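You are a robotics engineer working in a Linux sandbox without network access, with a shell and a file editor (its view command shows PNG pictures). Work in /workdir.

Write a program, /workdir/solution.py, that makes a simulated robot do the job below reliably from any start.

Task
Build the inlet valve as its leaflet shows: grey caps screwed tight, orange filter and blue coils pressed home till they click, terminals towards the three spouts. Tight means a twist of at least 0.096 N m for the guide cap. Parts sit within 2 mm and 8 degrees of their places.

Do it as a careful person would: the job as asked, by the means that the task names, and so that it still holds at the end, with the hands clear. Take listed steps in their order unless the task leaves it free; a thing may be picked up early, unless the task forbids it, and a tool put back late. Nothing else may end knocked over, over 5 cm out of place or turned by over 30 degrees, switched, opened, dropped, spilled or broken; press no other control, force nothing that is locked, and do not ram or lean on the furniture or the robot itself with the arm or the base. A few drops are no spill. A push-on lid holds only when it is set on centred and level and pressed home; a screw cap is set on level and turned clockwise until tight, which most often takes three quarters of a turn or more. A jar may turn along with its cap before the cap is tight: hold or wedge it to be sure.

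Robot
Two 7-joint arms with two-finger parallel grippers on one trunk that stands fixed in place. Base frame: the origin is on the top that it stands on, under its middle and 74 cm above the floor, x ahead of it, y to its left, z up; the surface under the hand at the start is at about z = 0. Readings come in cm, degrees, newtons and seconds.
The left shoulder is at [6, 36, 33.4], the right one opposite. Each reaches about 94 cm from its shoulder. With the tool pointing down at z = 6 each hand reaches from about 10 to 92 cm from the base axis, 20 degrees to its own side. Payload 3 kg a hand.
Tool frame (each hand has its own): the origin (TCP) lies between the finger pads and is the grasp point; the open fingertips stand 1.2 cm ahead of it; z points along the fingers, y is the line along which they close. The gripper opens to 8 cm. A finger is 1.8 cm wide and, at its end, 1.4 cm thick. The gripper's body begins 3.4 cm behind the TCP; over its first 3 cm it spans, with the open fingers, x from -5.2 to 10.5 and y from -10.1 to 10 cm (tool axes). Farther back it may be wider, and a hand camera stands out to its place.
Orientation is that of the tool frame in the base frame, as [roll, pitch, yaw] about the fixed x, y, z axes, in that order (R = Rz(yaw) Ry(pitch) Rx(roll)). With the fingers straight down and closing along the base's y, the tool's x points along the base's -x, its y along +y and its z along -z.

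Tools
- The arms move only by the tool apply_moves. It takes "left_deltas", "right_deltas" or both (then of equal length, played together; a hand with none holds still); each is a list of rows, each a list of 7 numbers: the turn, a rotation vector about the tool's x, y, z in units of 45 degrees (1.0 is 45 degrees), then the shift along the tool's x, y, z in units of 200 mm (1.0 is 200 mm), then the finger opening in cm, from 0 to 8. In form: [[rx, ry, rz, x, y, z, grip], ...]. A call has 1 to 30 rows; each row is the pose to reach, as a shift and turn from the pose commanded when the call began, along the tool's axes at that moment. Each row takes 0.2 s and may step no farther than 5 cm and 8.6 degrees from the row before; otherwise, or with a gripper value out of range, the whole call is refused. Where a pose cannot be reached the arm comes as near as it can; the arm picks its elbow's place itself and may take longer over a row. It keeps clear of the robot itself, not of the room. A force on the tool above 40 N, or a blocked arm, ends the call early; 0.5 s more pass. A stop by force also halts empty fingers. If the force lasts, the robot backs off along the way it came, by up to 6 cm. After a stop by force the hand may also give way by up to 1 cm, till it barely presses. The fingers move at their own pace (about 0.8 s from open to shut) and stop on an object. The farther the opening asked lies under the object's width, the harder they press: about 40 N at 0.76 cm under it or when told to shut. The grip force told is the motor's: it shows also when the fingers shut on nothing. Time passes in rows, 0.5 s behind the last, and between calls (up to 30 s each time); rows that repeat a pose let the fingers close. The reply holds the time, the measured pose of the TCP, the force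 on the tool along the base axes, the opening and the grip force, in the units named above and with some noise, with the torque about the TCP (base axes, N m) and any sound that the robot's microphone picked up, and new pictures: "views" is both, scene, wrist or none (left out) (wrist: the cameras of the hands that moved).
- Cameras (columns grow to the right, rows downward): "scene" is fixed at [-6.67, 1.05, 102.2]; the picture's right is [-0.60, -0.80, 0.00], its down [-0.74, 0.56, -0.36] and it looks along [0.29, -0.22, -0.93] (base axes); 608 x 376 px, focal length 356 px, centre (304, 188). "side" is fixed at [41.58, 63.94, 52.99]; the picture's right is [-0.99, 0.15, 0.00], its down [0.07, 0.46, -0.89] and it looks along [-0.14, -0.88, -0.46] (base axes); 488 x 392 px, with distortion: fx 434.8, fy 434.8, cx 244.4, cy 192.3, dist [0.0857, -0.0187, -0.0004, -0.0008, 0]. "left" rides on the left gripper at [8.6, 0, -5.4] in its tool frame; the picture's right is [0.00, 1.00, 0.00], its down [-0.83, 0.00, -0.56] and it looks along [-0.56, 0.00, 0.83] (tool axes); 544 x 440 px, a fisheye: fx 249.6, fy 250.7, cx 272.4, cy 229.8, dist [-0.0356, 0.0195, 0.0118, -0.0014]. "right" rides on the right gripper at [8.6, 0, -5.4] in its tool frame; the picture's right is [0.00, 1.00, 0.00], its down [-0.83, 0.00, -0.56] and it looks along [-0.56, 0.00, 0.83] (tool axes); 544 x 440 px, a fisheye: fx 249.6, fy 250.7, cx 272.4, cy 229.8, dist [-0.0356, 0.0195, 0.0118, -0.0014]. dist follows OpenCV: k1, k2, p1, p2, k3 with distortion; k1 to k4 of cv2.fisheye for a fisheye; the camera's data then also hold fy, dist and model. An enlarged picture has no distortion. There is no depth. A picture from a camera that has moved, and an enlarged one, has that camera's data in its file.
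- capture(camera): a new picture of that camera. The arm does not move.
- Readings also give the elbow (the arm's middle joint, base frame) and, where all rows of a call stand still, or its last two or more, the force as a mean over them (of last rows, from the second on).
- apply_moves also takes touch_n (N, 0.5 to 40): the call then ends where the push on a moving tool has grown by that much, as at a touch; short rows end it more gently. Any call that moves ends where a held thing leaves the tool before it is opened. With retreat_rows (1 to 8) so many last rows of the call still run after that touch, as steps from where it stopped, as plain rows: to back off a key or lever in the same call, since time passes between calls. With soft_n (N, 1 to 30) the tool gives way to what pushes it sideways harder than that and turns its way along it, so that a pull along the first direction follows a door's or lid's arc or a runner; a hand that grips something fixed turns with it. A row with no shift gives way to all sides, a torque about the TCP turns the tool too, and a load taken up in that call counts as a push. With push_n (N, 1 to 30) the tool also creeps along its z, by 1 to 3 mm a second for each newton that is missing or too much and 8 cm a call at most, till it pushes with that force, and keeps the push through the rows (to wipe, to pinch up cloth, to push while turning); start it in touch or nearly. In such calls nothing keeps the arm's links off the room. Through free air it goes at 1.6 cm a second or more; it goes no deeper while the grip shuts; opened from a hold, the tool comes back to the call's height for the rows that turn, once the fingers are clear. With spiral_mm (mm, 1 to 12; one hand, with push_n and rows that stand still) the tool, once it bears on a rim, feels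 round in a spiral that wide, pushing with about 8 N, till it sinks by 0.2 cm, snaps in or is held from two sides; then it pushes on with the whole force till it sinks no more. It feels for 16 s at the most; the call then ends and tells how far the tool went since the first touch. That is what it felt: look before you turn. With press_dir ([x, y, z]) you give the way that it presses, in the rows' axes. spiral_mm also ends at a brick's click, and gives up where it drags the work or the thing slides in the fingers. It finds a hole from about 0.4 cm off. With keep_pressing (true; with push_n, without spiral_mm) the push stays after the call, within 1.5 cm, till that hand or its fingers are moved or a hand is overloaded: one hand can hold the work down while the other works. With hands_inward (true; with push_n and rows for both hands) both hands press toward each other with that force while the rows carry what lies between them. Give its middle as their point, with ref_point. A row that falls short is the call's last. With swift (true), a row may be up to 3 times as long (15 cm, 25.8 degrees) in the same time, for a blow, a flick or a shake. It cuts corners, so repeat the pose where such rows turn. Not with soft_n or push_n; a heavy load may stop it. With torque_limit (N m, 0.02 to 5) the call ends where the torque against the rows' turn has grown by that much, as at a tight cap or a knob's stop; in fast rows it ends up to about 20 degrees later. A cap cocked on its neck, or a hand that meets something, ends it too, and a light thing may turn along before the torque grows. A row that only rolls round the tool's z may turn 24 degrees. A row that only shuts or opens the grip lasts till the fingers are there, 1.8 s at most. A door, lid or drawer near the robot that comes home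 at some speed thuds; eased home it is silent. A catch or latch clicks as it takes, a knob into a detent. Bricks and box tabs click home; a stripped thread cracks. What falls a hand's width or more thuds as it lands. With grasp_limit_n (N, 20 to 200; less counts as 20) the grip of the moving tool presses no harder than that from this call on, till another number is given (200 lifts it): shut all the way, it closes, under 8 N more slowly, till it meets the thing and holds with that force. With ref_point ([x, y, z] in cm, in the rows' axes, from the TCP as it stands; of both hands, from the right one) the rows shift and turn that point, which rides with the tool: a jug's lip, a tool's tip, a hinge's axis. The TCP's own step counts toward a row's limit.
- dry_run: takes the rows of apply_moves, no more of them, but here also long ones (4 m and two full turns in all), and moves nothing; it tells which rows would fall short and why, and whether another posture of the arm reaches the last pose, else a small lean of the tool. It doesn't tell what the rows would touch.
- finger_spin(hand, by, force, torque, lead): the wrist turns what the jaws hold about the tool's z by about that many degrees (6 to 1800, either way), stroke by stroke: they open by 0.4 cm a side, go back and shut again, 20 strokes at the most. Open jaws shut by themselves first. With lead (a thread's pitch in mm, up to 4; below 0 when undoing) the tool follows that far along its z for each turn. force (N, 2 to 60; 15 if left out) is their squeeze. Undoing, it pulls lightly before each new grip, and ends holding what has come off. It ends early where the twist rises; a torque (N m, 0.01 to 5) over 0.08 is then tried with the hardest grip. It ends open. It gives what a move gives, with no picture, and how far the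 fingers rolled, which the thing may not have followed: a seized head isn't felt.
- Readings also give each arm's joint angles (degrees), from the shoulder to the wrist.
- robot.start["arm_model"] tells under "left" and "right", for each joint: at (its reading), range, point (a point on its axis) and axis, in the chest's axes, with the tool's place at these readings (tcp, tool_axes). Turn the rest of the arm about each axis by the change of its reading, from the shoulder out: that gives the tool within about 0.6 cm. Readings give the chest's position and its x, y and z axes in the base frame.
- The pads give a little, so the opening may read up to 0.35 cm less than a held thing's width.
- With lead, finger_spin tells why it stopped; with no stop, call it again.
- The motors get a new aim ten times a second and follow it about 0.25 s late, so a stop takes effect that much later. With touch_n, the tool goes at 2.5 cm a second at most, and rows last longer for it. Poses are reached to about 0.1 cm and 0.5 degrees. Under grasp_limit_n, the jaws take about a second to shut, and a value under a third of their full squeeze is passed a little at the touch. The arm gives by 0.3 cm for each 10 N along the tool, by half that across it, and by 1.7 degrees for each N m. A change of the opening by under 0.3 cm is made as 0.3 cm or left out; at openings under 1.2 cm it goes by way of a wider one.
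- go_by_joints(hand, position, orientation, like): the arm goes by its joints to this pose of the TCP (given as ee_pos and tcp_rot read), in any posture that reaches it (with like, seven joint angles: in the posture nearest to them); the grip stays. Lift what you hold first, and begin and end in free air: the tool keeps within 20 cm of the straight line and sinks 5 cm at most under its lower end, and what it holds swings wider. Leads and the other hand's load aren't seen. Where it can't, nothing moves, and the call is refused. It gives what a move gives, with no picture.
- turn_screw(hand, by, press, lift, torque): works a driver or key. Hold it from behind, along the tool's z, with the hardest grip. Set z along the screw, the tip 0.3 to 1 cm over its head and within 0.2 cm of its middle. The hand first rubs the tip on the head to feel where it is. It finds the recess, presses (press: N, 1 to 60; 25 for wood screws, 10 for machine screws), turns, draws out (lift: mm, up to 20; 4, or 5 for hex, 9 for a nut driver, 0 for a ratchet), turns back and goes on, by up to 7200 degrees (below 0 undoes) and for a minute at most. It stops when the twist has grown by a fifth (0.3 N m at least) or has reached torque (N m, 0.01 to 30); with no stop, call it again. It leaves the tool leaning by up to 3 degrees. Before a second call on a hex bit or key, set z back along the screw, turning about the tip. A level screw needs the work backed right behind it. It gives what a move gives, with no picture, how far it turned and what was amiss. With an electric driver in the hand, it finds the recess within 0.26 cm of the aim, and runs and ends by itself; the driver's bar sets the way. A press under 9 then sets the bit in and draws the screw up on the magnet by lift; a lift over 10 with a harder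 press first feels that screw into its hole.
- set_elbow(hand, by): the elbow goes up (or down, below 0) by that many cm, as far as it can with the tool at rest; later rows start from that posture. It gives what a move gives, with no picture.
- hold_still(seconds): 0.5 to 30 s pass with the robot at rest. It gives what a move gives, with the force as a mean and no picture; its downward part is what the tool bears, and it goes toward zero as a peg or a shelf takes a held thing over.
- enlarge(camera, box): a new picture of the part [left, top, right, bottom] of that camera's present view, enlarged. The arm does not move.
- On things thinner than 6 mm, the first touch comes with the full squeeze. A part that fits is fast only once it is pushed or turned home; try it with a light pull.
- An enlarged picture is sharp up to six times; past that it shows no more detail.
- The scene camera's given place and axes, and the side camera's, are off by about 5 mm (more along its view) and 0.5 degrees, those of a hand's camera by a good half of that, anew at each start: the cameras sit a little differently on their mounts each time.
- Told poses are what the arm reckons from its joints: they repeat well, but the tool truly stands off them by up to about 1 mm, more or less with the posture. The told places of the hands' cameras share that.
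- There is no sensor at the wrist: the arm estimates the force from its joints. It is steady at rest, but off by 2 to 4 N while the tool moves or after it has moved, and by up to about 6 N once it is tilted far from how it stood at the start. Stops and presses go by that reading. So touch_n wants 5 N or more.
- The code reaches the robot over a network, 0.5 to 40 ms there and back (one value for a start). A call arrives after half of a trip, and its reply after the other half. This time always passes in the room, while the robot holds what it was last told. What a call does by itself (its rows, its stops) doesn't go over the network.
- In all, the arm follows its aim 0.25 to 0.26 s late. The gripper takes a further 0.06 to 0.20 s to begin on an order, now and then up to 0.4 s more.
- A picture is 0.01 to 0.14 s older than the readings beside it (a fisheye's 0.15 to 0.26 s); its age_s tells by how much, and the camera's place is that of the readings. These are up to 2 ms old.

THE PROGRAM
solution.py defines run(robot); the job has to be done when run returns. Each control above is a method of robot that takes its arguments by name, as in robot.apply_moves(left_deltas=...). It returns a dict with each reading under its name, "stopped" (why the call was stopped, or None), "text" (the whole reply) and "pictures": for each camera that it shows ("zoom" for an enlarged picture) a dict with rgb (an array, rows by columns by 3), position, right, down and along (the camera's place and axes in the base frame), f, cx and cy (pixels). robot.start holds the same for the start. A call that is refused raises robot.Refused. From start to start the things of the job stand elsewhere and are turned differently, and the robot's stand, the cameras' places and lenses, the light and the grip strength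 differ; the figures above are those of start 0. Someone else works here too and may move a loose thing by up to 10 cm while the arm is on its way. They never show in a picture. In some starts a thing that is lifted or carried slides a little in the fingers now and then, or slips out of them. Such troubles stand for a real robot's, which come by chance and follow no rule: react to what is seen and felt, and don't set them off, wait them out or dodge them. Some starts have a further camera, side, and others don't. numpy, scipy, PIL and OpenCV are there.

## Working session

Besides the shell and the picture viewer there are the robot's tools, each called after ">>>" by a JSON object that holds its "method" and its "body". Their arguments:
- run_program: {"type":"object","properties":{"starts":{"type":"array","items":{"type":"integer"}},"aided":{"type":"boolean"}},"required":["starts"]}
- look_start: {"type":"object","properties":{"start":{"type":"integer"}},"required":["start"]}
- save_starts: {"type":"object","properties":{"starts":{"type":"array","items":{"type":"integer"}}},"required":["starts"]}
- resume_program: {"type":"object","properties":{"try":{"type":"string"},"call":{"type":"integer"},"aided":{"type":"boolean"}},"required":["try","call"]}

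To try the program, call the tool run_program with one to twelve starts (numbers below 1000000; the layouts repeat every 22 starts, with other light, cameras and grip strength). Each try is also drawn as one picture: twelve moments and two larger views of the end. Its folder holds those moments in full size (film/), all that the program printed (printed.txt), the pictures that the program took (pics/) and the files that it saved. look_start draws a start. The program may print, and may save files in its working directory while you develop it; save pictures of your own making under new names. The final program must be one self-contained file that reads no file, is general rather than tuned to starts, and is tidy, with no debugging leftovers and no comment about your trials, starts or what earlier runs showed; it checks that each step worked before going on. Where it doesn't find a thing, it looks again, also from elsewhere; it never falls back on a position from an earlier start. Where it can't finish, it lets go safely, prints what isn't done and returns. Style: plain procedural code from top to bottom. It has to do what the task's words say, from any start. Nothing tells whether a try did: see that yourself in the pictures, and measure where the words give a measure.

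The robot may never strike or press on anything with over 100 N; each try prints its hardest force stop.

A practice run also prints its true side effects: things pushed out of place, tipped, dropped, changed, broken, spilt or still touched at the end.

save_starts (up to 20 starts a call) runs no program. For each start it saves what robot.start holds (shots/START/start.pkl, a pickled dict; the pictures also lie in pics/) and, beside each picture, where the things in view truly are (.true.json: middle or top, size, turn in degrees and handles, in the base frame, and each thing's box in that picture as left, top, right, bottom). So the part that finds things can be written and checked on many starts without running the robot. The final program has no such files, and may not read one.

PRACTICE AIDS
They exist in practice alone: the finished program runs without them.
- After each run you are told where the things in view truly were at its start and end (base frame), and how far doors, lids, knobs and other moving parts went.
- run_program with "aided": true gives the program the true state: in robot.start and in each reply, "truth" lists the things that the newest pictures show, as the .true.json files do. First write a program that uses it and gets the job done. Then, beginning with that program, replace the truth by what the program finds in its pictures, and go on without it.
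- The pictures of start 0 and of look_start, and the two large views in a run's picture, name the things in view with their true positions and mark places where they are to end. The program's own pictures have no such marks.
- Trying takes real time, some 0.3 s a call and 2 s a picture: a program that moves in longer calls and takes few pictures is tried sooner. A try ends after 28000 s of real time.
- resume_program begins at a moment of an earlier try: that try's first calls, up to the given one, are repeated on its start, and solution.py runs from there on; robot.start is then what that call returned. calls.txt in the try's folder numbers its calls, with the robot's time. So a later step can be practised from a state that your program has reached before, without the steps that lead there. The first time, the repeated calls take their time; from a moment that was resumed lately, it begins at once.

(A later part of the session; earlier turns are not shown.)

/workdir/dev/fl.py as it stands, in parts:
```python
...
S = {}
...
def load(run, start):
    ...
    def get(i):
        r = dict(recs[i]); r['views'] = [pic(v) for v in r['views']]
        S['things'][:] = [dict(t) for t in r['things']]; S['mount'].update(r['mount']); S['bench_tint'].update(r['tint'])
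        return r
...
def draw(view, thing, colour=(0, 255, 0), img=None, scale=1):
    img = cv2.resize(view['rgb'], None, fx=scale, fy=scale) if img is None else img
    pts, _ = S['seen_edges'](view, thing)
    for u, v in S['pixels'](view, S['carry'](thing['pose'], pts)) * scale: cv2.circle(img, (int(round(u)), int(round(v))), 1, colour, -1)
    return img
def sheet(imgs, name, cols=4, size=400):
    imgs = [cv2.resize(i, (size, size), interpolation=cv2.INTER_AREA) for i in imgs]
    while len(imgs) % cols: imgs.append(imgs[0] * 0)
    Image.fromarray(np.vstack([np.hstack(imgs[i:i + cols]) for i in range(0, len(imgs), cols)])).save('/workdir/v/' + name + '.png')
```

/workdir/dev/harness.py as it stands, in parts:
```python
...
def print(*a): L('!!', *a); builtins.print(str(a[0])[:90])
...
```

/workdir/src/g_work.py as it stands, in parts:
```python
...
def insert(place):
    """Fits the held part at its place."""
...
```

```bash
cd /workdir; cat src/g_work.py; cat dev/harness.py; cat dev/fl.py
```

```text
# ---------------------------------------------------------------- taking a part and setting it down

NEARBY = [(0, 0)] + [(0.3, yaw) for yaw in range(0, 360, 90)]


def nearest(acts, goal):
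    """The act whose goal is most like a pose."""
    return min(acts, default=None,
               key=lambda act: norm(act["goal"][:3, 3] - goal[:3, 3]) + norm(spin_of(inv(goal) @ act["goal"])) / 5)


def look_at(hand, part):
    """Finds a loose part again from close by; one that is gone is forgotten."""
    kind, place = part["kind"], middle(part)
    view = close_view(hand, place, RADII[kind] + 2)
    if part["floor"]:
        score, part["pose"] = 1.0, best_fit(view, part, [turn(Z, yaw)[:3, 0] * far for far, yaw in NEARBY], ON_BENCH)[1]
    else:
        score, part["pose"] = search(view, kind, place, 1.5)
    share = fit([view], part, ON_BENCH if tilt_of(part) < 1 else (0.3, 0.3, 0.1, 4, 4, 8))
    if score < GOOD_MATCH or share < 0.35:
        forget(part)
        bench["last seen"] = place
        raise Trouble(f"a {kind} is no longer where it was")


def grips_part(hand, width):
    return 0.45 * width < now[hand + "_opening"] < width + 0.4 and now[hand + "_gripper_force"] > 1


def go_in(act):
    """Takes the hand along an act's way to the pose over its goal."""
    travel(act["hand"], act["posture"])
    for frame in act["way"][1:-1]:
        move(act["hand"], frame)


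def go_out(act):
    """Lifts the hand, gently at first, and takes it back along the way by which it came."""
    hand = act["hand"]
    move(hand, raised(tool(hand), 2), pace=1.0)
    rise(hand, act["way"][-2][2, 3])
    for frame in act["way"][-3::-1]:
        move(hand, frame)


def take(plan):
    """Goes to a part, looks at it and lifts it, unless it turns out to need another plan."""
    hand, part = plan["hand"], plan["part"]
    set_opening(hand, plan["opening"])
    go_in(plan)
    look_at(hand, part)
    grasp = nearest([grasp for grasp in grasps(part) if grasp["hold"] == plan["hold"]], plan["goal"])
    if (grasp is None or norm(spin_of(inv(plan["goal"]) @ grasp["goal"])) > 20
            or angle_between(grasp["inside"][:3, 2], plan["inside"][:3, 2]) > 20 or add_room(grasp) == np.inf):
        return
    goal = grasp["goal"]
    if grasp["opening"] != plan["opening"]:
        set_opening(hand, grasp["opening"])
    move(hand, raised(goal, tool(hand)[2, 3] - goal[2, 3]))
    lower(hand, raised(goal, 3))
    lower(hand, goal)
    soft = part["kind"] == "diaphragm"
    set_opening(hand, grasp["width"] - 0.4 if soft else 0.0, grasp_limit_n=20 if soft else 200)
    if not grips_part(hand, grasp["width"]):
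        set_opening(hand, grasp["opening"])
        raise Trouble(f"the fingers did not close on the {part['kind']}")
    missed = (inv(tool(hand)) @ goal)[:3, 3] * (1, 0, 1)
    held.update(hand=hand, kind=part["kind"], width=grasp["width"], inside=pose(missed) @ grasp["inside"],
                fits=plan["fits"] and grasp["fits"])
    forget(part)
    go_out(plan)
    look_at_held()


def look_at_held():
    """Sees whether the part is still in the fingers, and how it sits there by now."""
    hand, kind = held["hand"], held["kind"]
    let_settle()
    frame = tool(hand)
    part = dict(kind=kind, pose=frame @ held["inside"])
    share, seen = best_fit(close_view(hand, middle(part), RADII[kind] + 0.8), part,
                           [frame[:3, 0] * slide for slide in (0, 0.25, -0.25, 0.5, -0.5)],
                           (0.12, 0.03, 0.12, 0.5, 3, 0.5, 0.3 * (kind == "diaphragm")), axes=frame[:3, :3])
    if share > 0.35:
        held["inside"] = inv(frame) @ seen
    elif not grips_part(hand, held["width"]):
        bench["last seen"] = frame[:3, 3]
        held.clear()
        raise Trouble(f"the {kind} has left the fingers")


def let_go():
    """Eases off whatever the hand presses on, opens the fingers, and returns the part's kind and pose."""
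    hand = held["hand"]
    part = dict(kind=held["kind"], pose=tool(hand) @ held["inside"])
    push = now[hand + "_force"][2]
    if push > 4:
        glide(hand, raised(tool(hand), 0.035 * (push - 2)), pace=0.3)
    set_opening(hand, held["width"] + RELEASE)
    held.clear()
    return part


def set_down():
    """Stands the held part on a free spot of the bench."""
    act = plan_put_down()
    if act is None:
        raise Trouble(f"there is no room to set the {held['kind']} down")
    hand, goal = act["hand"], act["goal"]
    go_in(act)
    lower(hand, raised(goal, 2))
    look_at_held()
    glide(hand, raised(goal, -0.3), pace=0.15, touch_n=6)
    width = held["width"]
    part = let_go()
    things.append(settled(part["kind"], part["pose"]))
    set_opening(hand, min(8.0, max(width + 2, 2 * HALVES[part["kind"]][1] + 1)))
    move(hand, tool(hand) @ pose(-2 * Z), pace=1.0)
    go_out(act)


# ---------------------------------------------------------------- fitting a part

def seen_shift(hand, place):
    """How far from its reckoned position a place of the valve is seen to be."""
    kind, x, y = place
    under = {"plunger": "diaphragm", "coil": "cap"}.get(kind)
    guide = part_at((under, x, y)) if under else all_of("valve")[0]
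    reckoned, target = guide["pose"], home_of(place)[:3, 3]
    share = fit([close_view(hand, target, 2.8)], guide, (0.15, 0.15, 0.05, 0.1, 0.1, 0.1))
    shift, guide["pose"] = carry(guide["pose"] @ inv(reckoned), target) - target, reckoned
    if share < 0.3:
        raise Trouble(f"the place for the {kind} does not look as it should")
    return pose(shift)


def press_home(hand, goal, entry, push):
    """Lowers the held part till it touches, feels for the hole if it is on the rim, and pushes it in."""
    lower(hand, raised(goal, entry + 0.6))
    glide(hand, raised(goal, -0.15), pace=0.12, touch_n=6)
    if tool(hand)[2, 3] - goal[2, 3] > max(entry - 0.4, 0.7):
        stand(hand, 3, push_n=10, spiral_mm=3)
    if push:
        stand(hand, 8, push_n=push)


def tighten(hand):
    for _ in range(3):
        reply = command("finger_spin", hand=hand, by=720, force=20, torque=0.15, lead=2)
        if "rose to the torque" in reply["text"]:
            return True
    return False


def sits_right(hand, part):
    """Whether a picture shows the part in the pose that it should have."""
    home, centre = part["pose"], middle(part)
    share = fit([close_view(hand, centre, RADII[part["kind"]] + 1)], part, (0.08, 0.08, 0.3, 4, 4, 4),
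                widths=(0.25, 0.15, 0.1, 0.06, 0.04, 0.03))
    return share > 0.55 and norm(middle(part) - centre) < 0.25 and norm(spin_of(inv(home) @ part["pose"])) < 7


def insert(place):
    """Fits the held part at its place."""
    hand, kind = held["hand"], held["kind"]
    act = plan_fitting(hand, held, place, things)
    if act is None:
        held["fits"] = False
        return
    travel(hand, act["posture"])
    home, over = seen_shift(hand, place) @ act["home"], act["way"][1]
    entry, push = FITS[kind]["entry"], FITS[kind]["push"]
    move(hand, over)
    lower(hand, raised(home @ inv(held["inside"]), entry + 1.2))
    look_at_held()
    press_home(hand, home @ inv(held["inside"]), entry, push)
    if kind == "cap":
        held.clear()
        tighten(hand)
        asked[hand] = now[hand + "_opening"]
    else:
        let_go()
    part = dict(kind=kind, pose=home, floor=home[2, 3])
    things.append(part)
    move(hand, raised(tool(hand), 2), pace=1.0)
    rise(hand, over[2, 3])
    if not sits_right(hand, part):
        raise Trouble(f"the {kind} does not sit right")
    part.update(place=place, pose=home_of(place) @ turn(Z, spin_of(inv(home_of(place)) @ home)[2]))


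# ---------------------------------------------------------------- the job

MOST_STEPS = 120
MOST_TROUBLES = 10


def endangered_parts():
    """The parts that the growing valve would put out of reach."""
    parts = [part for kind in FITS for part in loose(kind) if not part.get("safe")]
    for part in parts:
        part["safe"] = bool(when_due(part["kind"], plan_fetch, [part]))
    return [part for part in parts if not part["safe"]]


def next_step(place):
    """Does the next thing that is needed to fill a place."""
    if held:
        if held["fits"] and held["kind"] == place[0]:
            insert(place)
        else:
            set_down()
        return
    for kind in FITS:
        if len(all_of(kind)) < COUNTS[kind]:
            look_for(kind)
    due = loose(place[0])
    in_the_way = [part for kind in FITS for part in loose(kind) if any(norm(middle(part) - middle(one)) < 12 for one in due)]
    plan = (place == PLACES[0] and plan_fetch(endangered_parts()) or plan_direct(due, place) or plan_fetch(due)
            or plan_fetch(in_the_way))
    if plan is None:
        raise Trouble(f"there is no way to take a {place[0]}")
    take(plan)


def recover():
    """After a trouble: notes a part that has left the fingers, and lifts the hands out of the work."""
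    command("hold_still", seconds=1)
    if held and not grips_part(held["hand"], held["width"]):
        bench["last seen"] = tool(held["hand"])[:3, 3]
        held.clear()
    for hand in HANDS:
        if tool(hand)[2, 3] < HOVERS[-1] - 0.5:
            glide(hand, raised(tool(hand), HOVERS[-1] - tool(hand)[2, 3]), pace=1.0)


def build():
    troubles = 0
    for _ in range(MOST_STEPS):
        place = next_place()
        if place is None or troubles > MOST_TROUBLES:
            return
        try:
            next_step(place)
        except Trouble as trouble:
            print(trouble)
            troubles += 1
            recover()


def finish():
    build()
    if held:
        set_down()
    for hand in HANDS:
        swing(hand, PARKED)


def run(given_robot):
    global robot
    robot = given_robot
    now.update(robot.start, settled=True)
    for hand in HANDS:
        asked[hand], mount[hand] = 8.0, np.eye(4)
        lenses[hand] = view_of(robot.start["pictures"][hand], hand)
    try:
        for hand in HANDS:
            rise(hand, 38)
        take_stock()
        choose_builder()
        finish()
    except Trouble as trouble:
        print(trouble)
    missing = [place[0] for place in PLACES if not part_at(place)]
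    print("Not fitted: " + ", ".join(missing) if missing else "The valve is built.")


# ================================================================ dev harness
import pickle, time, re, traceback, builtins
np.set_printoptions(precision=2, suppress=True, linewidth=200)
_log = open('log.txt', 'w'); _views = []; _calls = [0]; _t0 = time.time()
_KIND = {'valve diaphragm': 'diaphragm', 'valve plunger': 'plunger', 'guide cap': 'cap', 'valve coil': 'coil', 'inlet filter': 'filter'}
def L(*a): builtins.print(*a, file=_log, flush=True)
def print(*a): L('!!', *a); builtins.print(str(a[0])[:90])
def _truth(kind, at):
    c = [t for t in now.get('truth') or [] if _KIND.get(t['name']) == kind]
    if not c: return ''
    t = min(c, key=lambda t: norm(np.array(t['centre']) - at)); return f"TRUE {t['centre']} tilt {t['tilt']} yaw {t['yaw']}"
_command = command
def command(name, **k):
    _calls[0] += 1
    try: r = _command(name, **k)
    except Trouble as e: L(f'  #{_calls[0]} REFUSED', str(e)[:250], np.round(k.get('like', []))); raise
    h = k.get('hand') or k.get('camera') or next((h for h in HANDS if h + '_deltas' in k), None)
    if name in ('apply_moves', 'go_by_joints', 'finger_spin'):
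        o = {a: b for a, b in k.items() if not a.endswith('deltas') and a not in ('hand', 'position', 'orientation', 'like')}
        extra = [l.split('; the commanded')[0].replace('the force on the tool changed by as much as was asked', 'TOUCH') for l in r['text'].split('\n') if l.strip() and not re.match(r'(left_|right_|time|chest|stops so far|about the tool|Picture|picture|left joints|right joints)', l)]
        d = f"dq {np.abs(joints_of(h) - k['like']).max():.0f}" if 'like' in k else f"n{len(k[h + '_deltas'])}" if name == 'apply_moves' else ''
        L(f"  #{_calls[0]} {r['time_s']:.0f}s {name[:2]} {h[0]} {d} {o or ''} {tool(h)[:3, 3]} q{joints_of(h).round().astype(int)} F{r[h + '_force']} op {r[h + '_opening']} {r[h + '_gripper_force']}", *[e[:330] for e in extra])
    return r
_view_of = view_of
def view_of(p, hand):
    v = _view_of(p, hand); v['n'] = _calls[0]; return v
def _slim(v): return {k: x for k, x in v.items() if k in ('position','right','down','along','f','fy','cx','cy','dist','model','hand','told','tool','opening','n')}
_fit = fit
def fit(views, thing, leeways, **k):
    import sys; who = sys._getframe(1).f_code.co_name; p0 = thing['pose'].copy(); m0 = middle(thing)
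    if who == 'best_fit': return _fit(views, thing, leeways, **k)
    rec = dict(who=who, views=[_slim(v) for v in views], kind=thing['kind'], start=p0, things=[dict(t) for t in things if t is not thing], mount=dict(mount), tint=dict(bench_tint), truth=now.get('truth'), leeways=leeways, k=k)
    s = _fit(views, thing, leeways, **k); rec.update(end=thing['pose'].copy(), share=s); _views.append(rec)
    A = k.get('axes', np.eye(3))
    L(f" fit[{len(_views) - 1}] {who} {thing['kind']} share {s:.2f} at {middle(thing)} tilt {tilt_of(thing):.1f} moved {(middle(thing) - m0) @ A} {spin_of(thing['pose'] @ inv(p0)) @ A}", _truth(thing['kind'], middle(thing)) if who != 'find' else '')
    return s
_best_fit = best_fit
def best_fit(view, thing, shifts, leeways, **k):
    import sys; who = sys._getframe(1).f_code.co_name; p0 = thing['pose'].copy(); m0 = middle(thing)
    rec = dict(who=who, views=[_slim(view)], kind=thing['kind'], start=p0, things=[dict(t) for t in things if t is not thing], mount=dict(mount), tint=dict(bench_tint), truth=now.get('truth'), leeways=leeways, k=k, shifts=shifts)
    s, p = _best_fit(view, thing, shifts, leeways, **k); rec.update(end=p, share=s); _views.append(rec)
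    A = k.get('axes', np.eye(3)); t = dict(thing, pose=p)
    L(f" fit[{len(_views) - 1}] {who} {thing['kind']} share {s:.2f} at {middle(t)} tilt {tilt_of(t):.1f} moved {(middle(t) - m0) @ A} {spin_of(p @ inv(p0)) @ A}", _truth(thing['kind'], middle(t)))
    return s, p
_search = search
def search(view, kind, place, radius, floor=0.0):
    import sys; who = sys._getframe(1).f_code.co_name
    s, f = _search(view, kind, place, radius, floor)
    if who == 'look_at': L(f" search {who[:7]} {kind} {s:.2f} {carry(f, MIDDLES[kind])} off {norm((carry(f, MIDDLES[kind]) - place)[:2]):.2f} tilt {angle_between(f[:3, 2], Z):.0f}")
    return s, f
_take = take
def take(p):
    L(f"TAKE {p['kind']} {p['hand']} at {middle(p['part'])} hold {p['hold']} skew {p['skew']} lean {np.degrees(np.arcsin(-p['goal'][2, 0])):.0f} fits {p['fits']} cost {p['cost']:.1f} open {p['opening']:.1f} way {len(p['way'])} h{p['way'][-2][2, 3]:.0f} #{_calls[0]} real {time.time() - _t0:.0f}"); _take(p)
_plan_put_down = plan_put_down
def plan_put_down():
    a = _plan_put_down()
    if a: L(f"PUT {held['kind']} at {np.array(a['spot'])} lean {np.degrees(np.arcsin(-a['goal'][2, 0])):.0f} tilt {angle_between((a['goal'] @ held['inside'])[:3, 2], Z):.0f} cost {a['cost']:.1f} goal z {a['goal'][2, 3]:.2f} #{_calls[0]}")
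    return a
_insert = insert
def insert(place): L('INSERT', place, f'#{_calls[0]}'); _insert(place)
_press_home = press_home
def press_home(hand, goal, *a):
    L(' goal', goal[:3, 3]); r = _press_home(hand, goal, *a); L(' LEFT', held['kind'], tool(hand)[:3, 3] - goal[:3, 3]); return r
_choose_builder = choose_builder
def choose_builder():
    _choose_builder(); L('BUILDER', usable, {h: (mount[h][:3, 3], spin_of(mount[h])) for h in HANDS}, bench['side wall'], bench['far wall'], len(things), f'real {time.time() - _t0:.0f}')
    pickle.dump((things, dict({k: v for k, v in bench.items() if k not in ('views', 'distance')}, real=1, usable=usable, views=[_slim(v) for v in bench['views']], mount=mount, tint=bench_tint)), open('stock.pkl', 'wb'))
_states = {}
_STATE = ('things', 'bench', 'mount', 'bench_tint', 'asked', 'held', 'usable', 'refused', 'fitting_costs')
_next_step = next_step
def next_step(place):
    st = {k: globals()[k] for k in _STATE}; st['bench'] = {k: v for k, v in bench.items() if k not in ('views', 'distance')}
    _states[_calls[0]] = pickle.dumps(st); L(f'STEP #{_calls[0]}'); _next_step(place)
RESUME = None
_run = run
def _resume(r):
    global robot
    robot = r; folder, call = RESUME
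    states, lens = pickle.load(open(f'/workdir/runs/{folder}/states.pkl', 'rb'))
    for k, v in pickle.loads(states[call]).items(): globals()[k].extend(v) if isinstance(v, list) else globals()[k].update(v)
    lenses.update(lens); now.update(r.start, settled=False); _calls[0] = call; bench['views'] = []; draw_map([])
    finish()
def run(r):
    try: _resume(r) if RESUME else _run(r)
    except Exception: L(traceback.format_exc()); builtins.print(traceback.format_exc()[-300:])
    pickle.dump((_states, lenses), open('states.pkl', 'wb')); pickle.dump(_views, open('fits.pkl', 'wb')); L(f"END {now['time_s']:.0f}s real {time.time() - _t0:.0f}")
"""load fits of a run; S = namespace of the source"""
import pickle, glob, json, sys, os, numpy as np, cv2
from PIL import Image
S = {}
exec(compile(''.join(open(f).read() for f in sorted(glob.glob('/workdir/src/*.py'))), 'src', 'exec'), S)
np.set_printoptions(precision=2, suppress=True, linewidth=200)
def load(run, start):
    d = f'/workdir/runs/{run}_start{start}/'
    recs = pickle.load(open(d + 'fits.pkl', 'rb'))
    metas = {f: json.load(open(f)) for f in sorted(glob.glob(d + 'pics/*.json')) if 'true' not in f}
    def pic(v):
        best = min(metas, key=lambda f: np.abs(np.array(metas[f]['position']) - v['position']).sum() + np.abs(np.array(metas[f]['along']) - v['along']).sum() * 10 + abs(metas[f]['f'] - v['f']) / 100 + abs(metas[f]['cx'] - v['cx']) / 100+ abs(metas[f]['cy'] - v['cy']) / 100)
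        return dict(v, rgb=np.array(Image.open(best[:-5] + '.png').convert('RGB')), file=best)
    def get(i):
        r = dict(recs[i]); r['views'] = [pic(v) for v in r['views']]
        S['things'][:] = [dict(t) for t in r['things']]; S['mount'].update(r['mount']); S['bench_tint'].update(r['tint'])
        return r
    return recs, get
def draw(view, thing, colour=(0, 255, 0), img=None, scale=1):
    img = cv2.resize(view['rgb'], None, fx=scale, fy=scale) if img is None else img
    pts, _ = S['seen_edges'](view, thing)
    for u, v in S['pixels'](view, S['carry'](thing['pose'], pts)) * scale: cv2.circle(img, (int(round(u)), int(round(v))), 1, colour, -1)
    return img
def sheet(imgs, name, cols=4, size=400):
    imgs = [cv2.resize(i, (size, size), interpolation=cv2.INTER_AREA) for i in imgs]
    while len(imgs) % cols: imgs.append(imgs[0] * 0)
    Image.fromarray(np.vstack([np.hstack(imgs[i:i + cols]) for i in range(0, len(imgs), cols)])).save('/workdir/v/' + name + '.png')
```

```bash
cd /workdir; cat > dev/slides.py <<'EOF'
import sys; sys.path.insert(0,'dev')
from fl import *
inv=np.linalg.inv
KIND = {'valve diaphragm': 'diaphragm', 'valve plunger': 'plunger', 'guide cap': 'cap', 'valve coil': 'coil', 'inlet filter': 'filter'}
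for run in sys.argv[1:]:
  for d in sorted(glob.glob(f'runs/{run}_start*')):
    try: recs=pickle.load(open(d+'/fits.pkl','rb'))
    except Exception: continue
    for i,r in enumerate(recs):
        if r['who']!='look_at_held': continue
        T=r['views'][0]['tool']; k=r['kind']; m0=S['carry'](r['start'],S['MIDDLES'][k]); m1=S['carry'](r['end'],S['MIDDLES'][k])
        c=[t for t in r['truth'] or [] if KIND.get(t['name'])==k]
        t=min(c,key=lambda t:np.linalg.norm(np.array(t['centre'])-m0)) if c else None
        print(d[5:],i,k[:4],f"sh {r['share']:.2f}",'prior in tool',S['carry'](inv(T),m0),'fit-prior',(m1-m0)@T[:3,:3],'true-prior',(np.array(t['centre'])-m0)@T[:3,:3] if t else None, t and t['tilt'], f"{S['angle_between'](r['end'][:3,2],S['Z']):.0f}")
EOF
python dev/slides.py 020 025
```

```text
020_start4 16 coil sh 0.00 prior in tool [ 0.02 -0.45  1.76] fit-prior [-0. -0.  0.] true-prior [-0.01 -0.03 -0.02] 0 0
020_start4 19 filt sh 0.00 prior in tool [ 0.04 -0.    1.57] fit-prior [ 0. -0.  0.] true-prior [0.12 0.01 0.02] 0 0
020_start4 23 diap sh 0.00 prior in tool [0.   0.   1.21] fit-prior [-0.  0. -0.] true-prior [-0.03  0.01 -0.1 ] 1 0
020_start4 27 diap sh 0.00 prior in tool [ 0.03 -0.    1.25] fit-prior [-0.  0.  0.] true-prior [ 0.04  0.02 -0.02] 1 1
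020_start4 30 diap sh 0.00 prior in tool [0.13 0.   1.27] fit-prior [0. 0. 0.] true-prior [-0.    0.08 -0.06] 1 0
020_start4 33 diap sh 0.00 prior in tool [-0.01 -0.    1.21] fit-prior [-0. -0. -0.] true-prior [-0.03  0.05  0.05] 1 1
020_start4 37 plun sh 0.00 prior in tool [-0.02  0.    0.99] fit-prior [-0.  0. -0.] true-prior [ 0.   -0.01  0.03] 0 0
020_start4 41 plun sh 0.00 prior in tool [0.04 0.   0.96] fit-prior [0. 0. 0.] true-prior [-0.08 -0.02 -0.03] 0 0
020_start4 45 plun sh 0.00 prior in tool [0.01 0.   1.02] fit-prior [0. 0. 0.] true-prior [-0.12  0.   -0.  ] 0 0
020_start6 17 filt sh 0.00 prior in tool [-0.01 -0.    1.53] fit-prior [0. 0. 0.] true-prior [ 0.38 -0.01  0.2 ] 3 0
020_start6 21 diap sh 0.00 prior in tool [0.01 0.   1.3 ] fit-prior [0. 0. 0.] true-prior [ 0.17 -0.03  0.07] 4 0
020_start6 25 diap sh 0.00 prior in tool [-0.03  0.    1.24] fit-prior [0. 0. 0.] true-prior [0.08 0.02 0.09] 3 0
020_start6 28 diap sh 0.00 prior in tool [0.06 0.   1.28] fit-prior [ 0. -0.  0.] true-prior [0.11 0.03 0.04] 4 0
020_start6 31 diap sh 0.00 prior in tool [ 0.   -0.    1.25] fit-prior [0. 0. 0.] true-prior [ 0.02  0.03 -0.04] 1 0
020_start8 17 filt sh 0.00 prior in tool [0.02 0.   1.48] fit-prior [ 0. -0.  0.] true-prior [-0.17 -0.06 -0.04] 0 0
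020_start8 24 diap sh 0.00 prior in tool [-0.  -0.   1.3] fit-prior [ 0. -0.  0.] true-prior [-0.21  0.01 -0.04] 1 0
020_start8 27 diap sh 0.00 prior in tool [0.08 0.   1.24] fit-prior [-0. -0.  0.] true-prior [ 0.01 -0.02 -0.07] 0 0
020_start8 30 diap sh 0.00 prior in tool [-0.03  0.    1.25] fit-prior [-0.  0. -0.] true-prior [-5.21  1.45  1.64] 0 0
020_start8 33 diap sh 0.00 prior in tool [-0.02  0.    1.25] fit-prior [0. 0. 0.] true-prior [-0.15  0.05 -0.01] 0 0
020_start8 36 diap sh 0.00 prior in tool [ 0.03 -0.    1.2 ] fit-prior [-0. -0.  0.] true-prior [-0.05 -0.   -0.04] 0 0
020_start8 47 plun sh 0.00 prior in tool [ 0.02 -0.    1.  ] fit-prior [0. 0. 0.] true-prior [ 0.07 -0.03 -0.02] 1 0
025_start4 16 filt sh 0.88 prior in tool [-0.05 -0.    1.6 ] fit-prior [-0.08  0.04  0.04] true-prior [ 0.06 -0.01  0.02] 1 1
025_start4 18 filt sh 0.91 prior in tool [-0.13  0.04  1.64] fit-prior [0.1  0.02 0.04] true-prior [ 0.18 -0.03  0.01] 1 1
025_start4 21 diap sh 0.18 prior in tool [0.   0.   1.29] fit-prior [0.04 0.03 0.05] true-prior [-0.1   0.01 11.93] 0 1
025_start4 24 diap sh 0.07 prior in tool [-0.03 -0.    1.22] fit-prior [ 0.02 -0.01  0.03] true-prior [ 0.06 -0.08 12.06] 0 0
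025_start4 27 diap sh 0.09 prior in tool [0.06 0.   1.39] fit-prior [ 0.04 -0.    0.03] true-prior [ 0.04  0.09 11.88] 0 1
025_start4 30 diap sh 0.10 prior in tool [-0.01  0.    1.32] fit-prior [ 0.28 -0.    0.02] true-prior [-0.05  0.04 12.02] 0 0
025_start4 33 diap sh 0.09 prior in tool [-0.    0.    1.31] fit-prior [ 0.28 -0.    0.02] true-prior [-0.15  0.05 12.  ] 0 0
025_start4 36 diap sh 0.81 prior in tool [0.  0.  1.3] fit-prior [-0.04 -0.05 -0.05] true-prior [-0.07 -0.06  0.05] 0 1
025_start4 38 diap sh 0.75 prior in tool [-0.04 -0.05  1.25] fit-prior [ 0.07  0.06 -0.08] true-prior [-0.08  0.05  0.06] 1 1
025_start4 41 diap sh 0.79 prior in tool [ 0.06 -0.    1.25] fit-prior [ 0.08  0.03 -0.09] true-prior [-0.02  0.07 -0.03] 0 3
025_start4 43 diap sh 0.78 prior in tool [0.14 0.03 1.16] fit-prior [ 0.06 -0.02 -0.05] true-prior [-0.05 -0.07  0.15] 3 0
025_start4 46 diap sh 0.08 prior in tool [0.06 0.   1.23] fit-prior [-0.01  0.   -0.01] true-prior [ 2.24 -0.04 11.9 ] 0 0
025_start4 50 diap sh 0.72 prior in tool [-0.02 -0.    1.21] fit-prior [ 0.04  0.06 -0.08] true-prior [-0.04 -0.03 -0.04] 0 2
025_start4 51 diap sh 0.76 prior in tool [0.02 0.06 1.13] fit-prior [-0.14  0.    0.15] true-prior [-0.07 -0.07  0.05] 0 5
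025_start4 54 diap sh 0.77 prior in tool [0.   0.   1.22] fit-prior [-0.08  0.01 -0.1 ] true-prior [-0.04 -0.01 -0.08] 1 2
025_start4 56 diap sh 0.76 prior in tool [-0.08  0.01  1.12] fit-prior [ 0.1   0.02 -0.11] true-prior [ 0.03 -0.02  0.06] 2 1
025_start4 60 plun sh 0.72 prior in tool [0.07 0.   1.11] fit-prior [-0.2   0.05  0.07] true-prior [ 0.    0.01 -0.01] 0 0
025_start4 62 plun sh 0.78 prior in tool [-0.13  0.05  1.18] fit-prior [ 0.04 -0.    0.1 ] true-prior [ 0.31 -0.05  0.  ] 0 0
025_start4 66 plun sh 0.67 prior in tool [0.05 0.   1.03] fit-prior [-0.05  0.05 -0.  ] true-prior [-0.04  0.06  0.06] 1 1
025_start4 68 plun sh 0.71 prior in tool [-0.    0.05  1.03] fit-prior [ 0.2   0.   -0.03] true-prior [0.09 0.01 0.09] 1 3
025_start4 72 plun sh 0.46 prior in tool [0.02 0.01 0.99] fit-prior [ 0.18 -0.   -0.1 ] true-prior [ 0.11 -0.06 -0.19] 0 2
025_start4 74 plun sh 0.71 prior in tool [0.21 0.01 0.89] fit-prior [-0.05  0.01  0.01] true-prior [-0.06  0.05  0.02] 2 3
025_start4 78 plun sh 0.68 prior in tool [-0.06  0.    1.01] fit-prior [-0.04  0.01 -0.03] true-prior [-0.07  0.01 -0.04] 0 2
025_start4 80 plun sh 0.77 prior in tool [-0.1   0.01  0.98] fit-prior [-0.02  0.01  0.03] true-prior [-0.05 -0.    0.1 ] 2 2
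025_start4 83 cap sh 0.62 prior in tool [-0.91 -0.    0.37] fit-prior [-0.46  0.03 -0.12] true-prior [-0.26  0.06 -0.03] 45 44
025_start6 16 filt sh 0.83 prior in tool [-0.06 -0.    1.58] fit-prior [-0.11 -0.05  0.02] true-prior [ 0.01 -0.03 -0.02] 1 0
025_start6 18 filt sh 0.85 prior in tool [-0.17 -0.05  1.61] fit-prior [-0.03 -0.01  0.04] true-prior [ 0.23  0.04 -0.06] 1 0
025_start6 21 diap sh 0.76 prior in tool [ 0.04 -0.    1.29] fit-prior [ 0.03  0.   -0.16] true-prior [ 0.06  0.   -0.04] 0 2
025_start6 23 diap sh 0.70 prior in tool [0.07 0.   1.13] fit-prior [-0.04  0.06  0.01] true-prior [ 0.06 -0.    0.11] 2 1
025_start6 26 diap sh 0.81 prior in tool [0.09 0.   1.34] fit-prior [-0.13  0.07  0.06] true-prior [0.06 0.03 0.02] 0 1
025_start6 27 diap sh 0.85 prior in tool [-0.04  0.07  1.39] fit-prior [ 0.21 -0.1   0.16] true-prior [ 0.23 -0.06  0.12] 0 2
025_start6 29 diap sh 0.74 prior in tool [-0.04 -0.    1.28] fit-prior [-0.01 -0.04 -0.01] true-prior [ 0.   -0.   -0.02] 1 1
025_start6 31 diap sh 0.77 prior in tool [-0.05 -0.04  1.27] fit-prior [ 0.24  0.07 -0.03] true-prior [-0.02  0.04  0.28] 2 1
025_start8 16 filt sh 0.79 prior in tool [-0.01  0.    1.6 ] fit-prior [-0.07  0.06  0.02] true-prior [-0.1  -0.    0.03] 0 1
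025_start8 18 filt sh 0.88 prior in tool [-0.08  0.06  1.63] fit-prior [-0.08  0.04  0.04] true-prior [-0.03 -0.06 -0.06] 1 0
025_start8 21 diap sh 0.77 prior in tool [-0.01 -0.    1.27] fit-prior [ 0.07  0.03 -0.11] true-prior [ 0.09 -0.04 -0.04] 0 3
025_start8 23 diap sh 0.79 prior in tool [0.06 0.03 1.16] fit-prior [ 0.13  0.08 -0.02] true-prior [ 0.   -0.01  0.09] 3 0
025_start8 26 diap sh 0.61 prior in tool [0.04 0.   1.27] fit-prior [-0.07 -0.01 -0.08] true-prior [-0.06  0.01 -0.07] 1 2
025_start8 27 diap sh 0.89 prior in tool [-0.03 -0.01  1.2 ] fit-prior [ 0.03 -0.05  0.08] true-prior [ 0.07  0.03 -0.02] 1 1
025_start8 29 diap sh 0.75 prior in tool [-0.03  0.    1.19] fit-prior [-0.   -0.05 -0.05] true-prior [-0.11  0.03 -0.01] 1 1
025_start8 31 diap sh 0.80 prior in tool [-0.03 -0.05  1.14] fit-prior [-0.13 -0.03 -0.03] true-prior [-0.09  0.02  0.05] 1 3
025_start8 35 diap sh 0.03 prior in tool [-0.08 -0.    1.28] fit-prior [ 0.01 -0.    0.  ] true-prior [-0.03  0.12  6.88] 0 9
```

```bash
cd /workdir; ls runs | tail -8; ls runs/026*/pics | head -40; grep -E "fit\[|^ *#|^[A-Z]" runs/026*/log.txt | sed -E 's/ +/ /g' | cut -c1-190 | head -50
```

```text
021_start4
022_start6
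023_start8
024_start8
025_start4
025_start6
025_start8
026_start4
123_zoom.json
123_zoom.png
128_zoom.json
128_zoom.png
138_zoom.json
138_zoom.png
141_zoom.json
141_zoom.png
147_zoom.json
147_zoom.png
152_zoom.json
152_zoom.png
158_zoom.json
158_zoom.png
163_zoom.json
163_zoom.png
167_zoom.json
167_zoom.png
171_zoom.json
171_zoom.png
175_zoom.json
175_zoom.png
185_zoom.json
185_zoom.png
188_zoom.json
188_zoom.png
194_zoom.json
194_zoom.png
199_zoom.json
199_zoom.png
205_zoom.json
205_zoom.png
210_zoom.json
210_zoom.png
214_zoom.json
214_zoom.png
219_zoom.json
219_zoom.png
 #104 178s ap l n1 [ 36.52 -23.46 14. ] q[ 69 34 -7 100 5 47 60] F[-0.7, 0.2, -0.3] op 2.8 0.1
 #105 180s go l dq 0 [48.8 2.31 14.04] q[ 25 17 13 128 -7 36 13] F[0.1, -0.5, 0.5] op 2.8 0.0
 fit[0] look_at diaphragm share 0.89 at [48.96 2.08 0.65] tilt 0.0 moved [ 0.04 -0.01 -0. ] [-0. -0.01 0.04] TRUE [48.9, 2.0, 0.7] tilt 0 yaw -12.0
 #108 182s ap l n1 [48.96 2.08 14.02] q[ 25 17 13 128 -7 36 13] F[0.0, 0.0, 0.8] op 2.8 0.1
 #109 186s ap l n10 {'touch_n': 8} [49. 2.04 4.89] q[ 27 30 10 126 -11 25 16] F[0.6, -0.1, -0.6] op 2.8 0.1
 #110 188s ap l n3 {'touch_n': 8} [49. 2.04 1.9 ] q[ 28 34 8 125 -12 22 17] F[0.3, 0.6, -0.5] op 2.8 0.0
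 #111 190s ap l n1 {'grasp_limit_n': 20} [48.96 2.04 1.91] q[ 28 34 8 125 -13 22 17] F[0.9, 0.6, -0.1] op 0.56 32.5
 #112 191s ap l n3 [48.96 2.04 1.91] q[ 28 34 8 125 -13 22 17] F[0.8, 0.6, -0.2] op 0.59 19.6
 #113 192s ap l n2 [48.98 2.07 3.86] q[ 28 31 9 126 -12 24 16] F[0.3, -0.6, -1.1] op 0.59 19.3
 #114 193s ap l n4 [48.92 2.07 14.06] q[ 25 17 13 128 -7 35 13] F[-1.7, -0.1, -1.3] op 0.59 19.2
 fit[1] look_at_held diaphragm share 0.34 at [49.1 1.96 12.71] tilt 2.0 moved [-0.21 0.01 0.05] [-0.03 -1.84 -0. ] TRUE [48.9, 2.0, 12.8] tilt 0 yaw -10.0
 #117 196s go l dq 1 [ 36.85 -26.9 13.99] q[56 40 10 90 -8 51 39] F[0.7, 1.1, -0.1] op 0.59 19.9
 fit[2] seen_shift valve share 0.78 at [ 32.4 -23.46 2.16] tilt 0.1 moved [ 0.06 -0.08 -0.01] [-0.01 -0.02 0.03] 
 #120 199s ap l n3 [ 30.97 -23.35 13.96] q[ 57 31 11 106 -8 45 42] F[-0.3, 0.0, -0.6] op 0.59 19.1
 #121 202s ap l n8 {'touch_n': 8} [ 31.01 -23.42 6.03] q[ 58 40 10 105 -10 37 44] F[0.0, 0.6, 0.0] op 0.59 18.7
 #122 205s ap l n10 {'touch_n': 6} [ 30.99 -23.55 5.05] q[ 58 41 10 104 -10 36 44] F[0.5, 1.0, 0.3] op 0.59 19.5 stopped in row 10 (left hand): TOUCH
TRY 0.0 0 [-0.03 -0.07 0. ]
 fit[3] look_at_held diaphragm share 0.64 at [ 31.04 -23.56 3.81] tilt 0.3 moved [-0.07 0.02 -0.02] [ 0.1 0.27 -0.01] TRUE [31.0, -23.5, 3.8] tilt 0 yaw -10.0
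 #125 208s ap l n4 [ 31. -23.42 6.54] q[ 58 39 10 104 -10 38 44] F[1.2, 0.0, -0.3] op 0.59 19.9
 #126 209s ap l n1 {'touch_n': 8} [ 30.99 -23.51 6.01] q[ 58 40 10 104 -10 37 44] F[0.2, 0.1, 0.3] op 0.59 19.1
 #127 211s ap l n10 {'touch_n': 6} [ 30.99 -23.5 5.1 ] q[ 58 41 9 104 -11 36 44] F[2.7, 0.0, 2.6] op 0.59 19.1
TRY 0.0 0.1 [-0. -0.02 -0.05]
 fit[4] look_at_held diaphragm share 0.60 at [ 31.02 -23.49 3.81] tilt 1.8 moved [-0.03 0. -0. ] [ 0.05 1.64 -0. ] TRUE [31.0, -23.5, 3.8] tilt 1 yaw -10.0
 #130 214s ap l n3 [ 30.83 -23.35 6.38] q[ 58 39 10 105 -10 38 44] F[-0.6, 0.7, -1.3] op 0.59 19.4
 #131 214s ap l n1 {'touch_n': 8} [ 31.08 -23.49 6.07] q[ 58 40 10 104 -10 37 44] F[-0.1, 0.8, -0.3] op 0.59 20.0
 #132 216s ap l n10 {'touch_n': 6} [ 31.04 -23.49 5.42] q[ 58 40 10 104 -10 36 44] F[-1.1, 0.6, 0.5] op 0.59 19.4 stopped in row 8 (left hand): TOUCH
TRY 0.0 -0.1 [-0.04 0.01 -0.37]
 fit[5] look_at_held diaphragm share 0.68 at [ 30.62 -23.25 4.27] tilt 0.2 moved [ 0.46 0. -0.1 ] [-0.02 0.19 -0. ] TRUE [31.1, -23.5, 4.1] tilt 7 yaw -8.0
 #135 219s ap l n3 [ 31.07 -23.56 6.52] q[ 58 39 10 104 -10 38 43] F[0.7, 1.1, -0.7] op 0.59 19.2
 #136 220s ap l n1 {'touch_n': 8} [ 30.76 -23.4 6.08] q[ 58 39 10 105 -10 37 44] F[0.1, 0.1, 1.4] op 0.59 19.4
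 #137 222s ap l n10 {'touch_n': 6} [ 30.92 -23.36 5.14] q[ 58 41 10 104 -10 36 44] F[2.2, -1.2, 4.5] op 0.59 18.8
TRY 0.0 0.25 [ 0.13 0.06 -0.09]
 fit[6] look_at_held diaphragm share 0.57 at [ 30.47 -23.11 3.94] tilt 1.8 moved [ 0.48 -0.01 -0.05] [-0.12 1.28 0.03] TRUE [31.0, -23.4, 3.9] tilt 6 yaw -8.0
 #140 231s ap l n3 {'push_n': 8, 'spiral_mm': 3} [ 31.08 -23.4 5.01] q[ 58 41 10 104 -10 37 43] F[-0.3, 0.9, 0.8] op 0.59 18.9 the left tool went since the first touch: [0.15, -0.03, -0.13] 
SPIRAL [-0.03 0.11 0.04]
 fit[7] look_at_held diaphragm share 0.57 at [ 31.09 -23.41 3.8 ] tilt 2.7 moved [-0.05 0. -0.05] [-0.01 1.79 0. ] TRUE [31.1, -23.4, 3.8] tilt 1 yaw 0.0
 #143 233s ap l n1 [ 31.08 -23.42 5.01] q[ 58 41 10 104 -10 37 43] F[0.1, 0.3, -0.5] op 1.82 0.0
 #144 234s ap l n3 [ 31.07 -23.42 14.05] q[ 56 31 12 105 -8 46 42] F[0.3, 0.4, -0.8] op 1.82 0.0
 fit[8] sits_right diaphragm share 0.86 at [ 31.01 -23.42 3.86] tilt 3.9 moved [0.02 0.05 0.07] [-3.57 -1.97 0.31] TRUE [31.0, -23.4, 3.8] tilt 0 yaw 0.0
 #147 237s ap l n1 [ 31.04 -23.44 14.02] q[ 56 31 12 105 -8 46 42] F[0.3, 0.6, -1.1] op 2.8 0.3
 #148 239s go l dq 1 [ 15.58 -11.26 13.97] q[ 82 8 -3 141 1 31 78] F[-0.3, 1.4, 0.7] op 2.8 0.1
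 fit[9] look_at diaphragm share 0.91 at [ 15.79 -11.39 0.65] tilt 0.0 moved [ 0.04 -0.03 0. ] [ 0. 0. -0.03] TRUE [15.8, -11.5, 0.7] tilt 0 yaw -115.0
 #151 241s ap l n1 [ 15.77 -11.4 13.99] q[ 82 8 -3 141 1 30 78] F[0.1, 1.6, 0.1] op 2.8 0.1
 #152 245s ap l n10 {'touch_n': 8} [ 15.84 -11.39 4.95] q[ 81 22 -2 139 2 18 77] F[0.2, 0.6, -0.2] op 2.8 0.1
 #153 246s ap l n4 {'touch_n': 8} [ 15.8 -11.32 1.82] q[ 80 28 -2 138 2 15 77] F[-0.1, 0.2, 0.1] op 2.8 0.2
 #154 248s ap l n1 {'grasp_limit_n': 20} [ 15.8 -11.32 1.82] q[ 80 28 -2 138 2 15 77] F[0.1, 0.3, -0.6] op 0.91 3.5
 #155 249s ap l n3 [ 15.8 -11.32 1.82] q[ 80 28 -2 138 2 15 77] F[0.1, 0.4, -0.6] op 0.91 3.1
 #156 250s ap l n2 [ 15.82 -11.38 3.86] q[ 81 24 -2 139 2 17 77] F[0.5, 0.8, 0.4] op 0.91 3.5
 #157 251s ap l n4 [ 15.8 -11.33 14.07] q[ 81 8 -2 141 0 31 78] F[0.6, 0.1, -0.5] op 0.91 2.9
 fit[10] look_at_held diaphragm share 0.75 at [ 15.82 -11.3 12.87] tilt 1.0 moved [-0.02 0.03 -0.02] [-0.08 1.13 0.04] TRUE [15.8, -11.3, 12.9] tilt 0 yaw -116.0
```

```bash
cd /workdir; cat > /tmp/a.py <<'EOF'
import sys; sys.path.insert(0,'/workdir/dev')
from fl import *
recs,get=load('026',4); im=[]
for i in (1,3,5,8):
    r=get(i); v=r['views'][0]
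    im.append(v['rgb'].copy())
for i in (1,3,5,8):
    r=get(i); v=r['views'][0]
    im.append(draw(v,dict(kind=r['kind'],pose=r['start'])))
sheet(im,'a',4,380)
EOF
python /tmp/a.py
```

```text
(no output)
```

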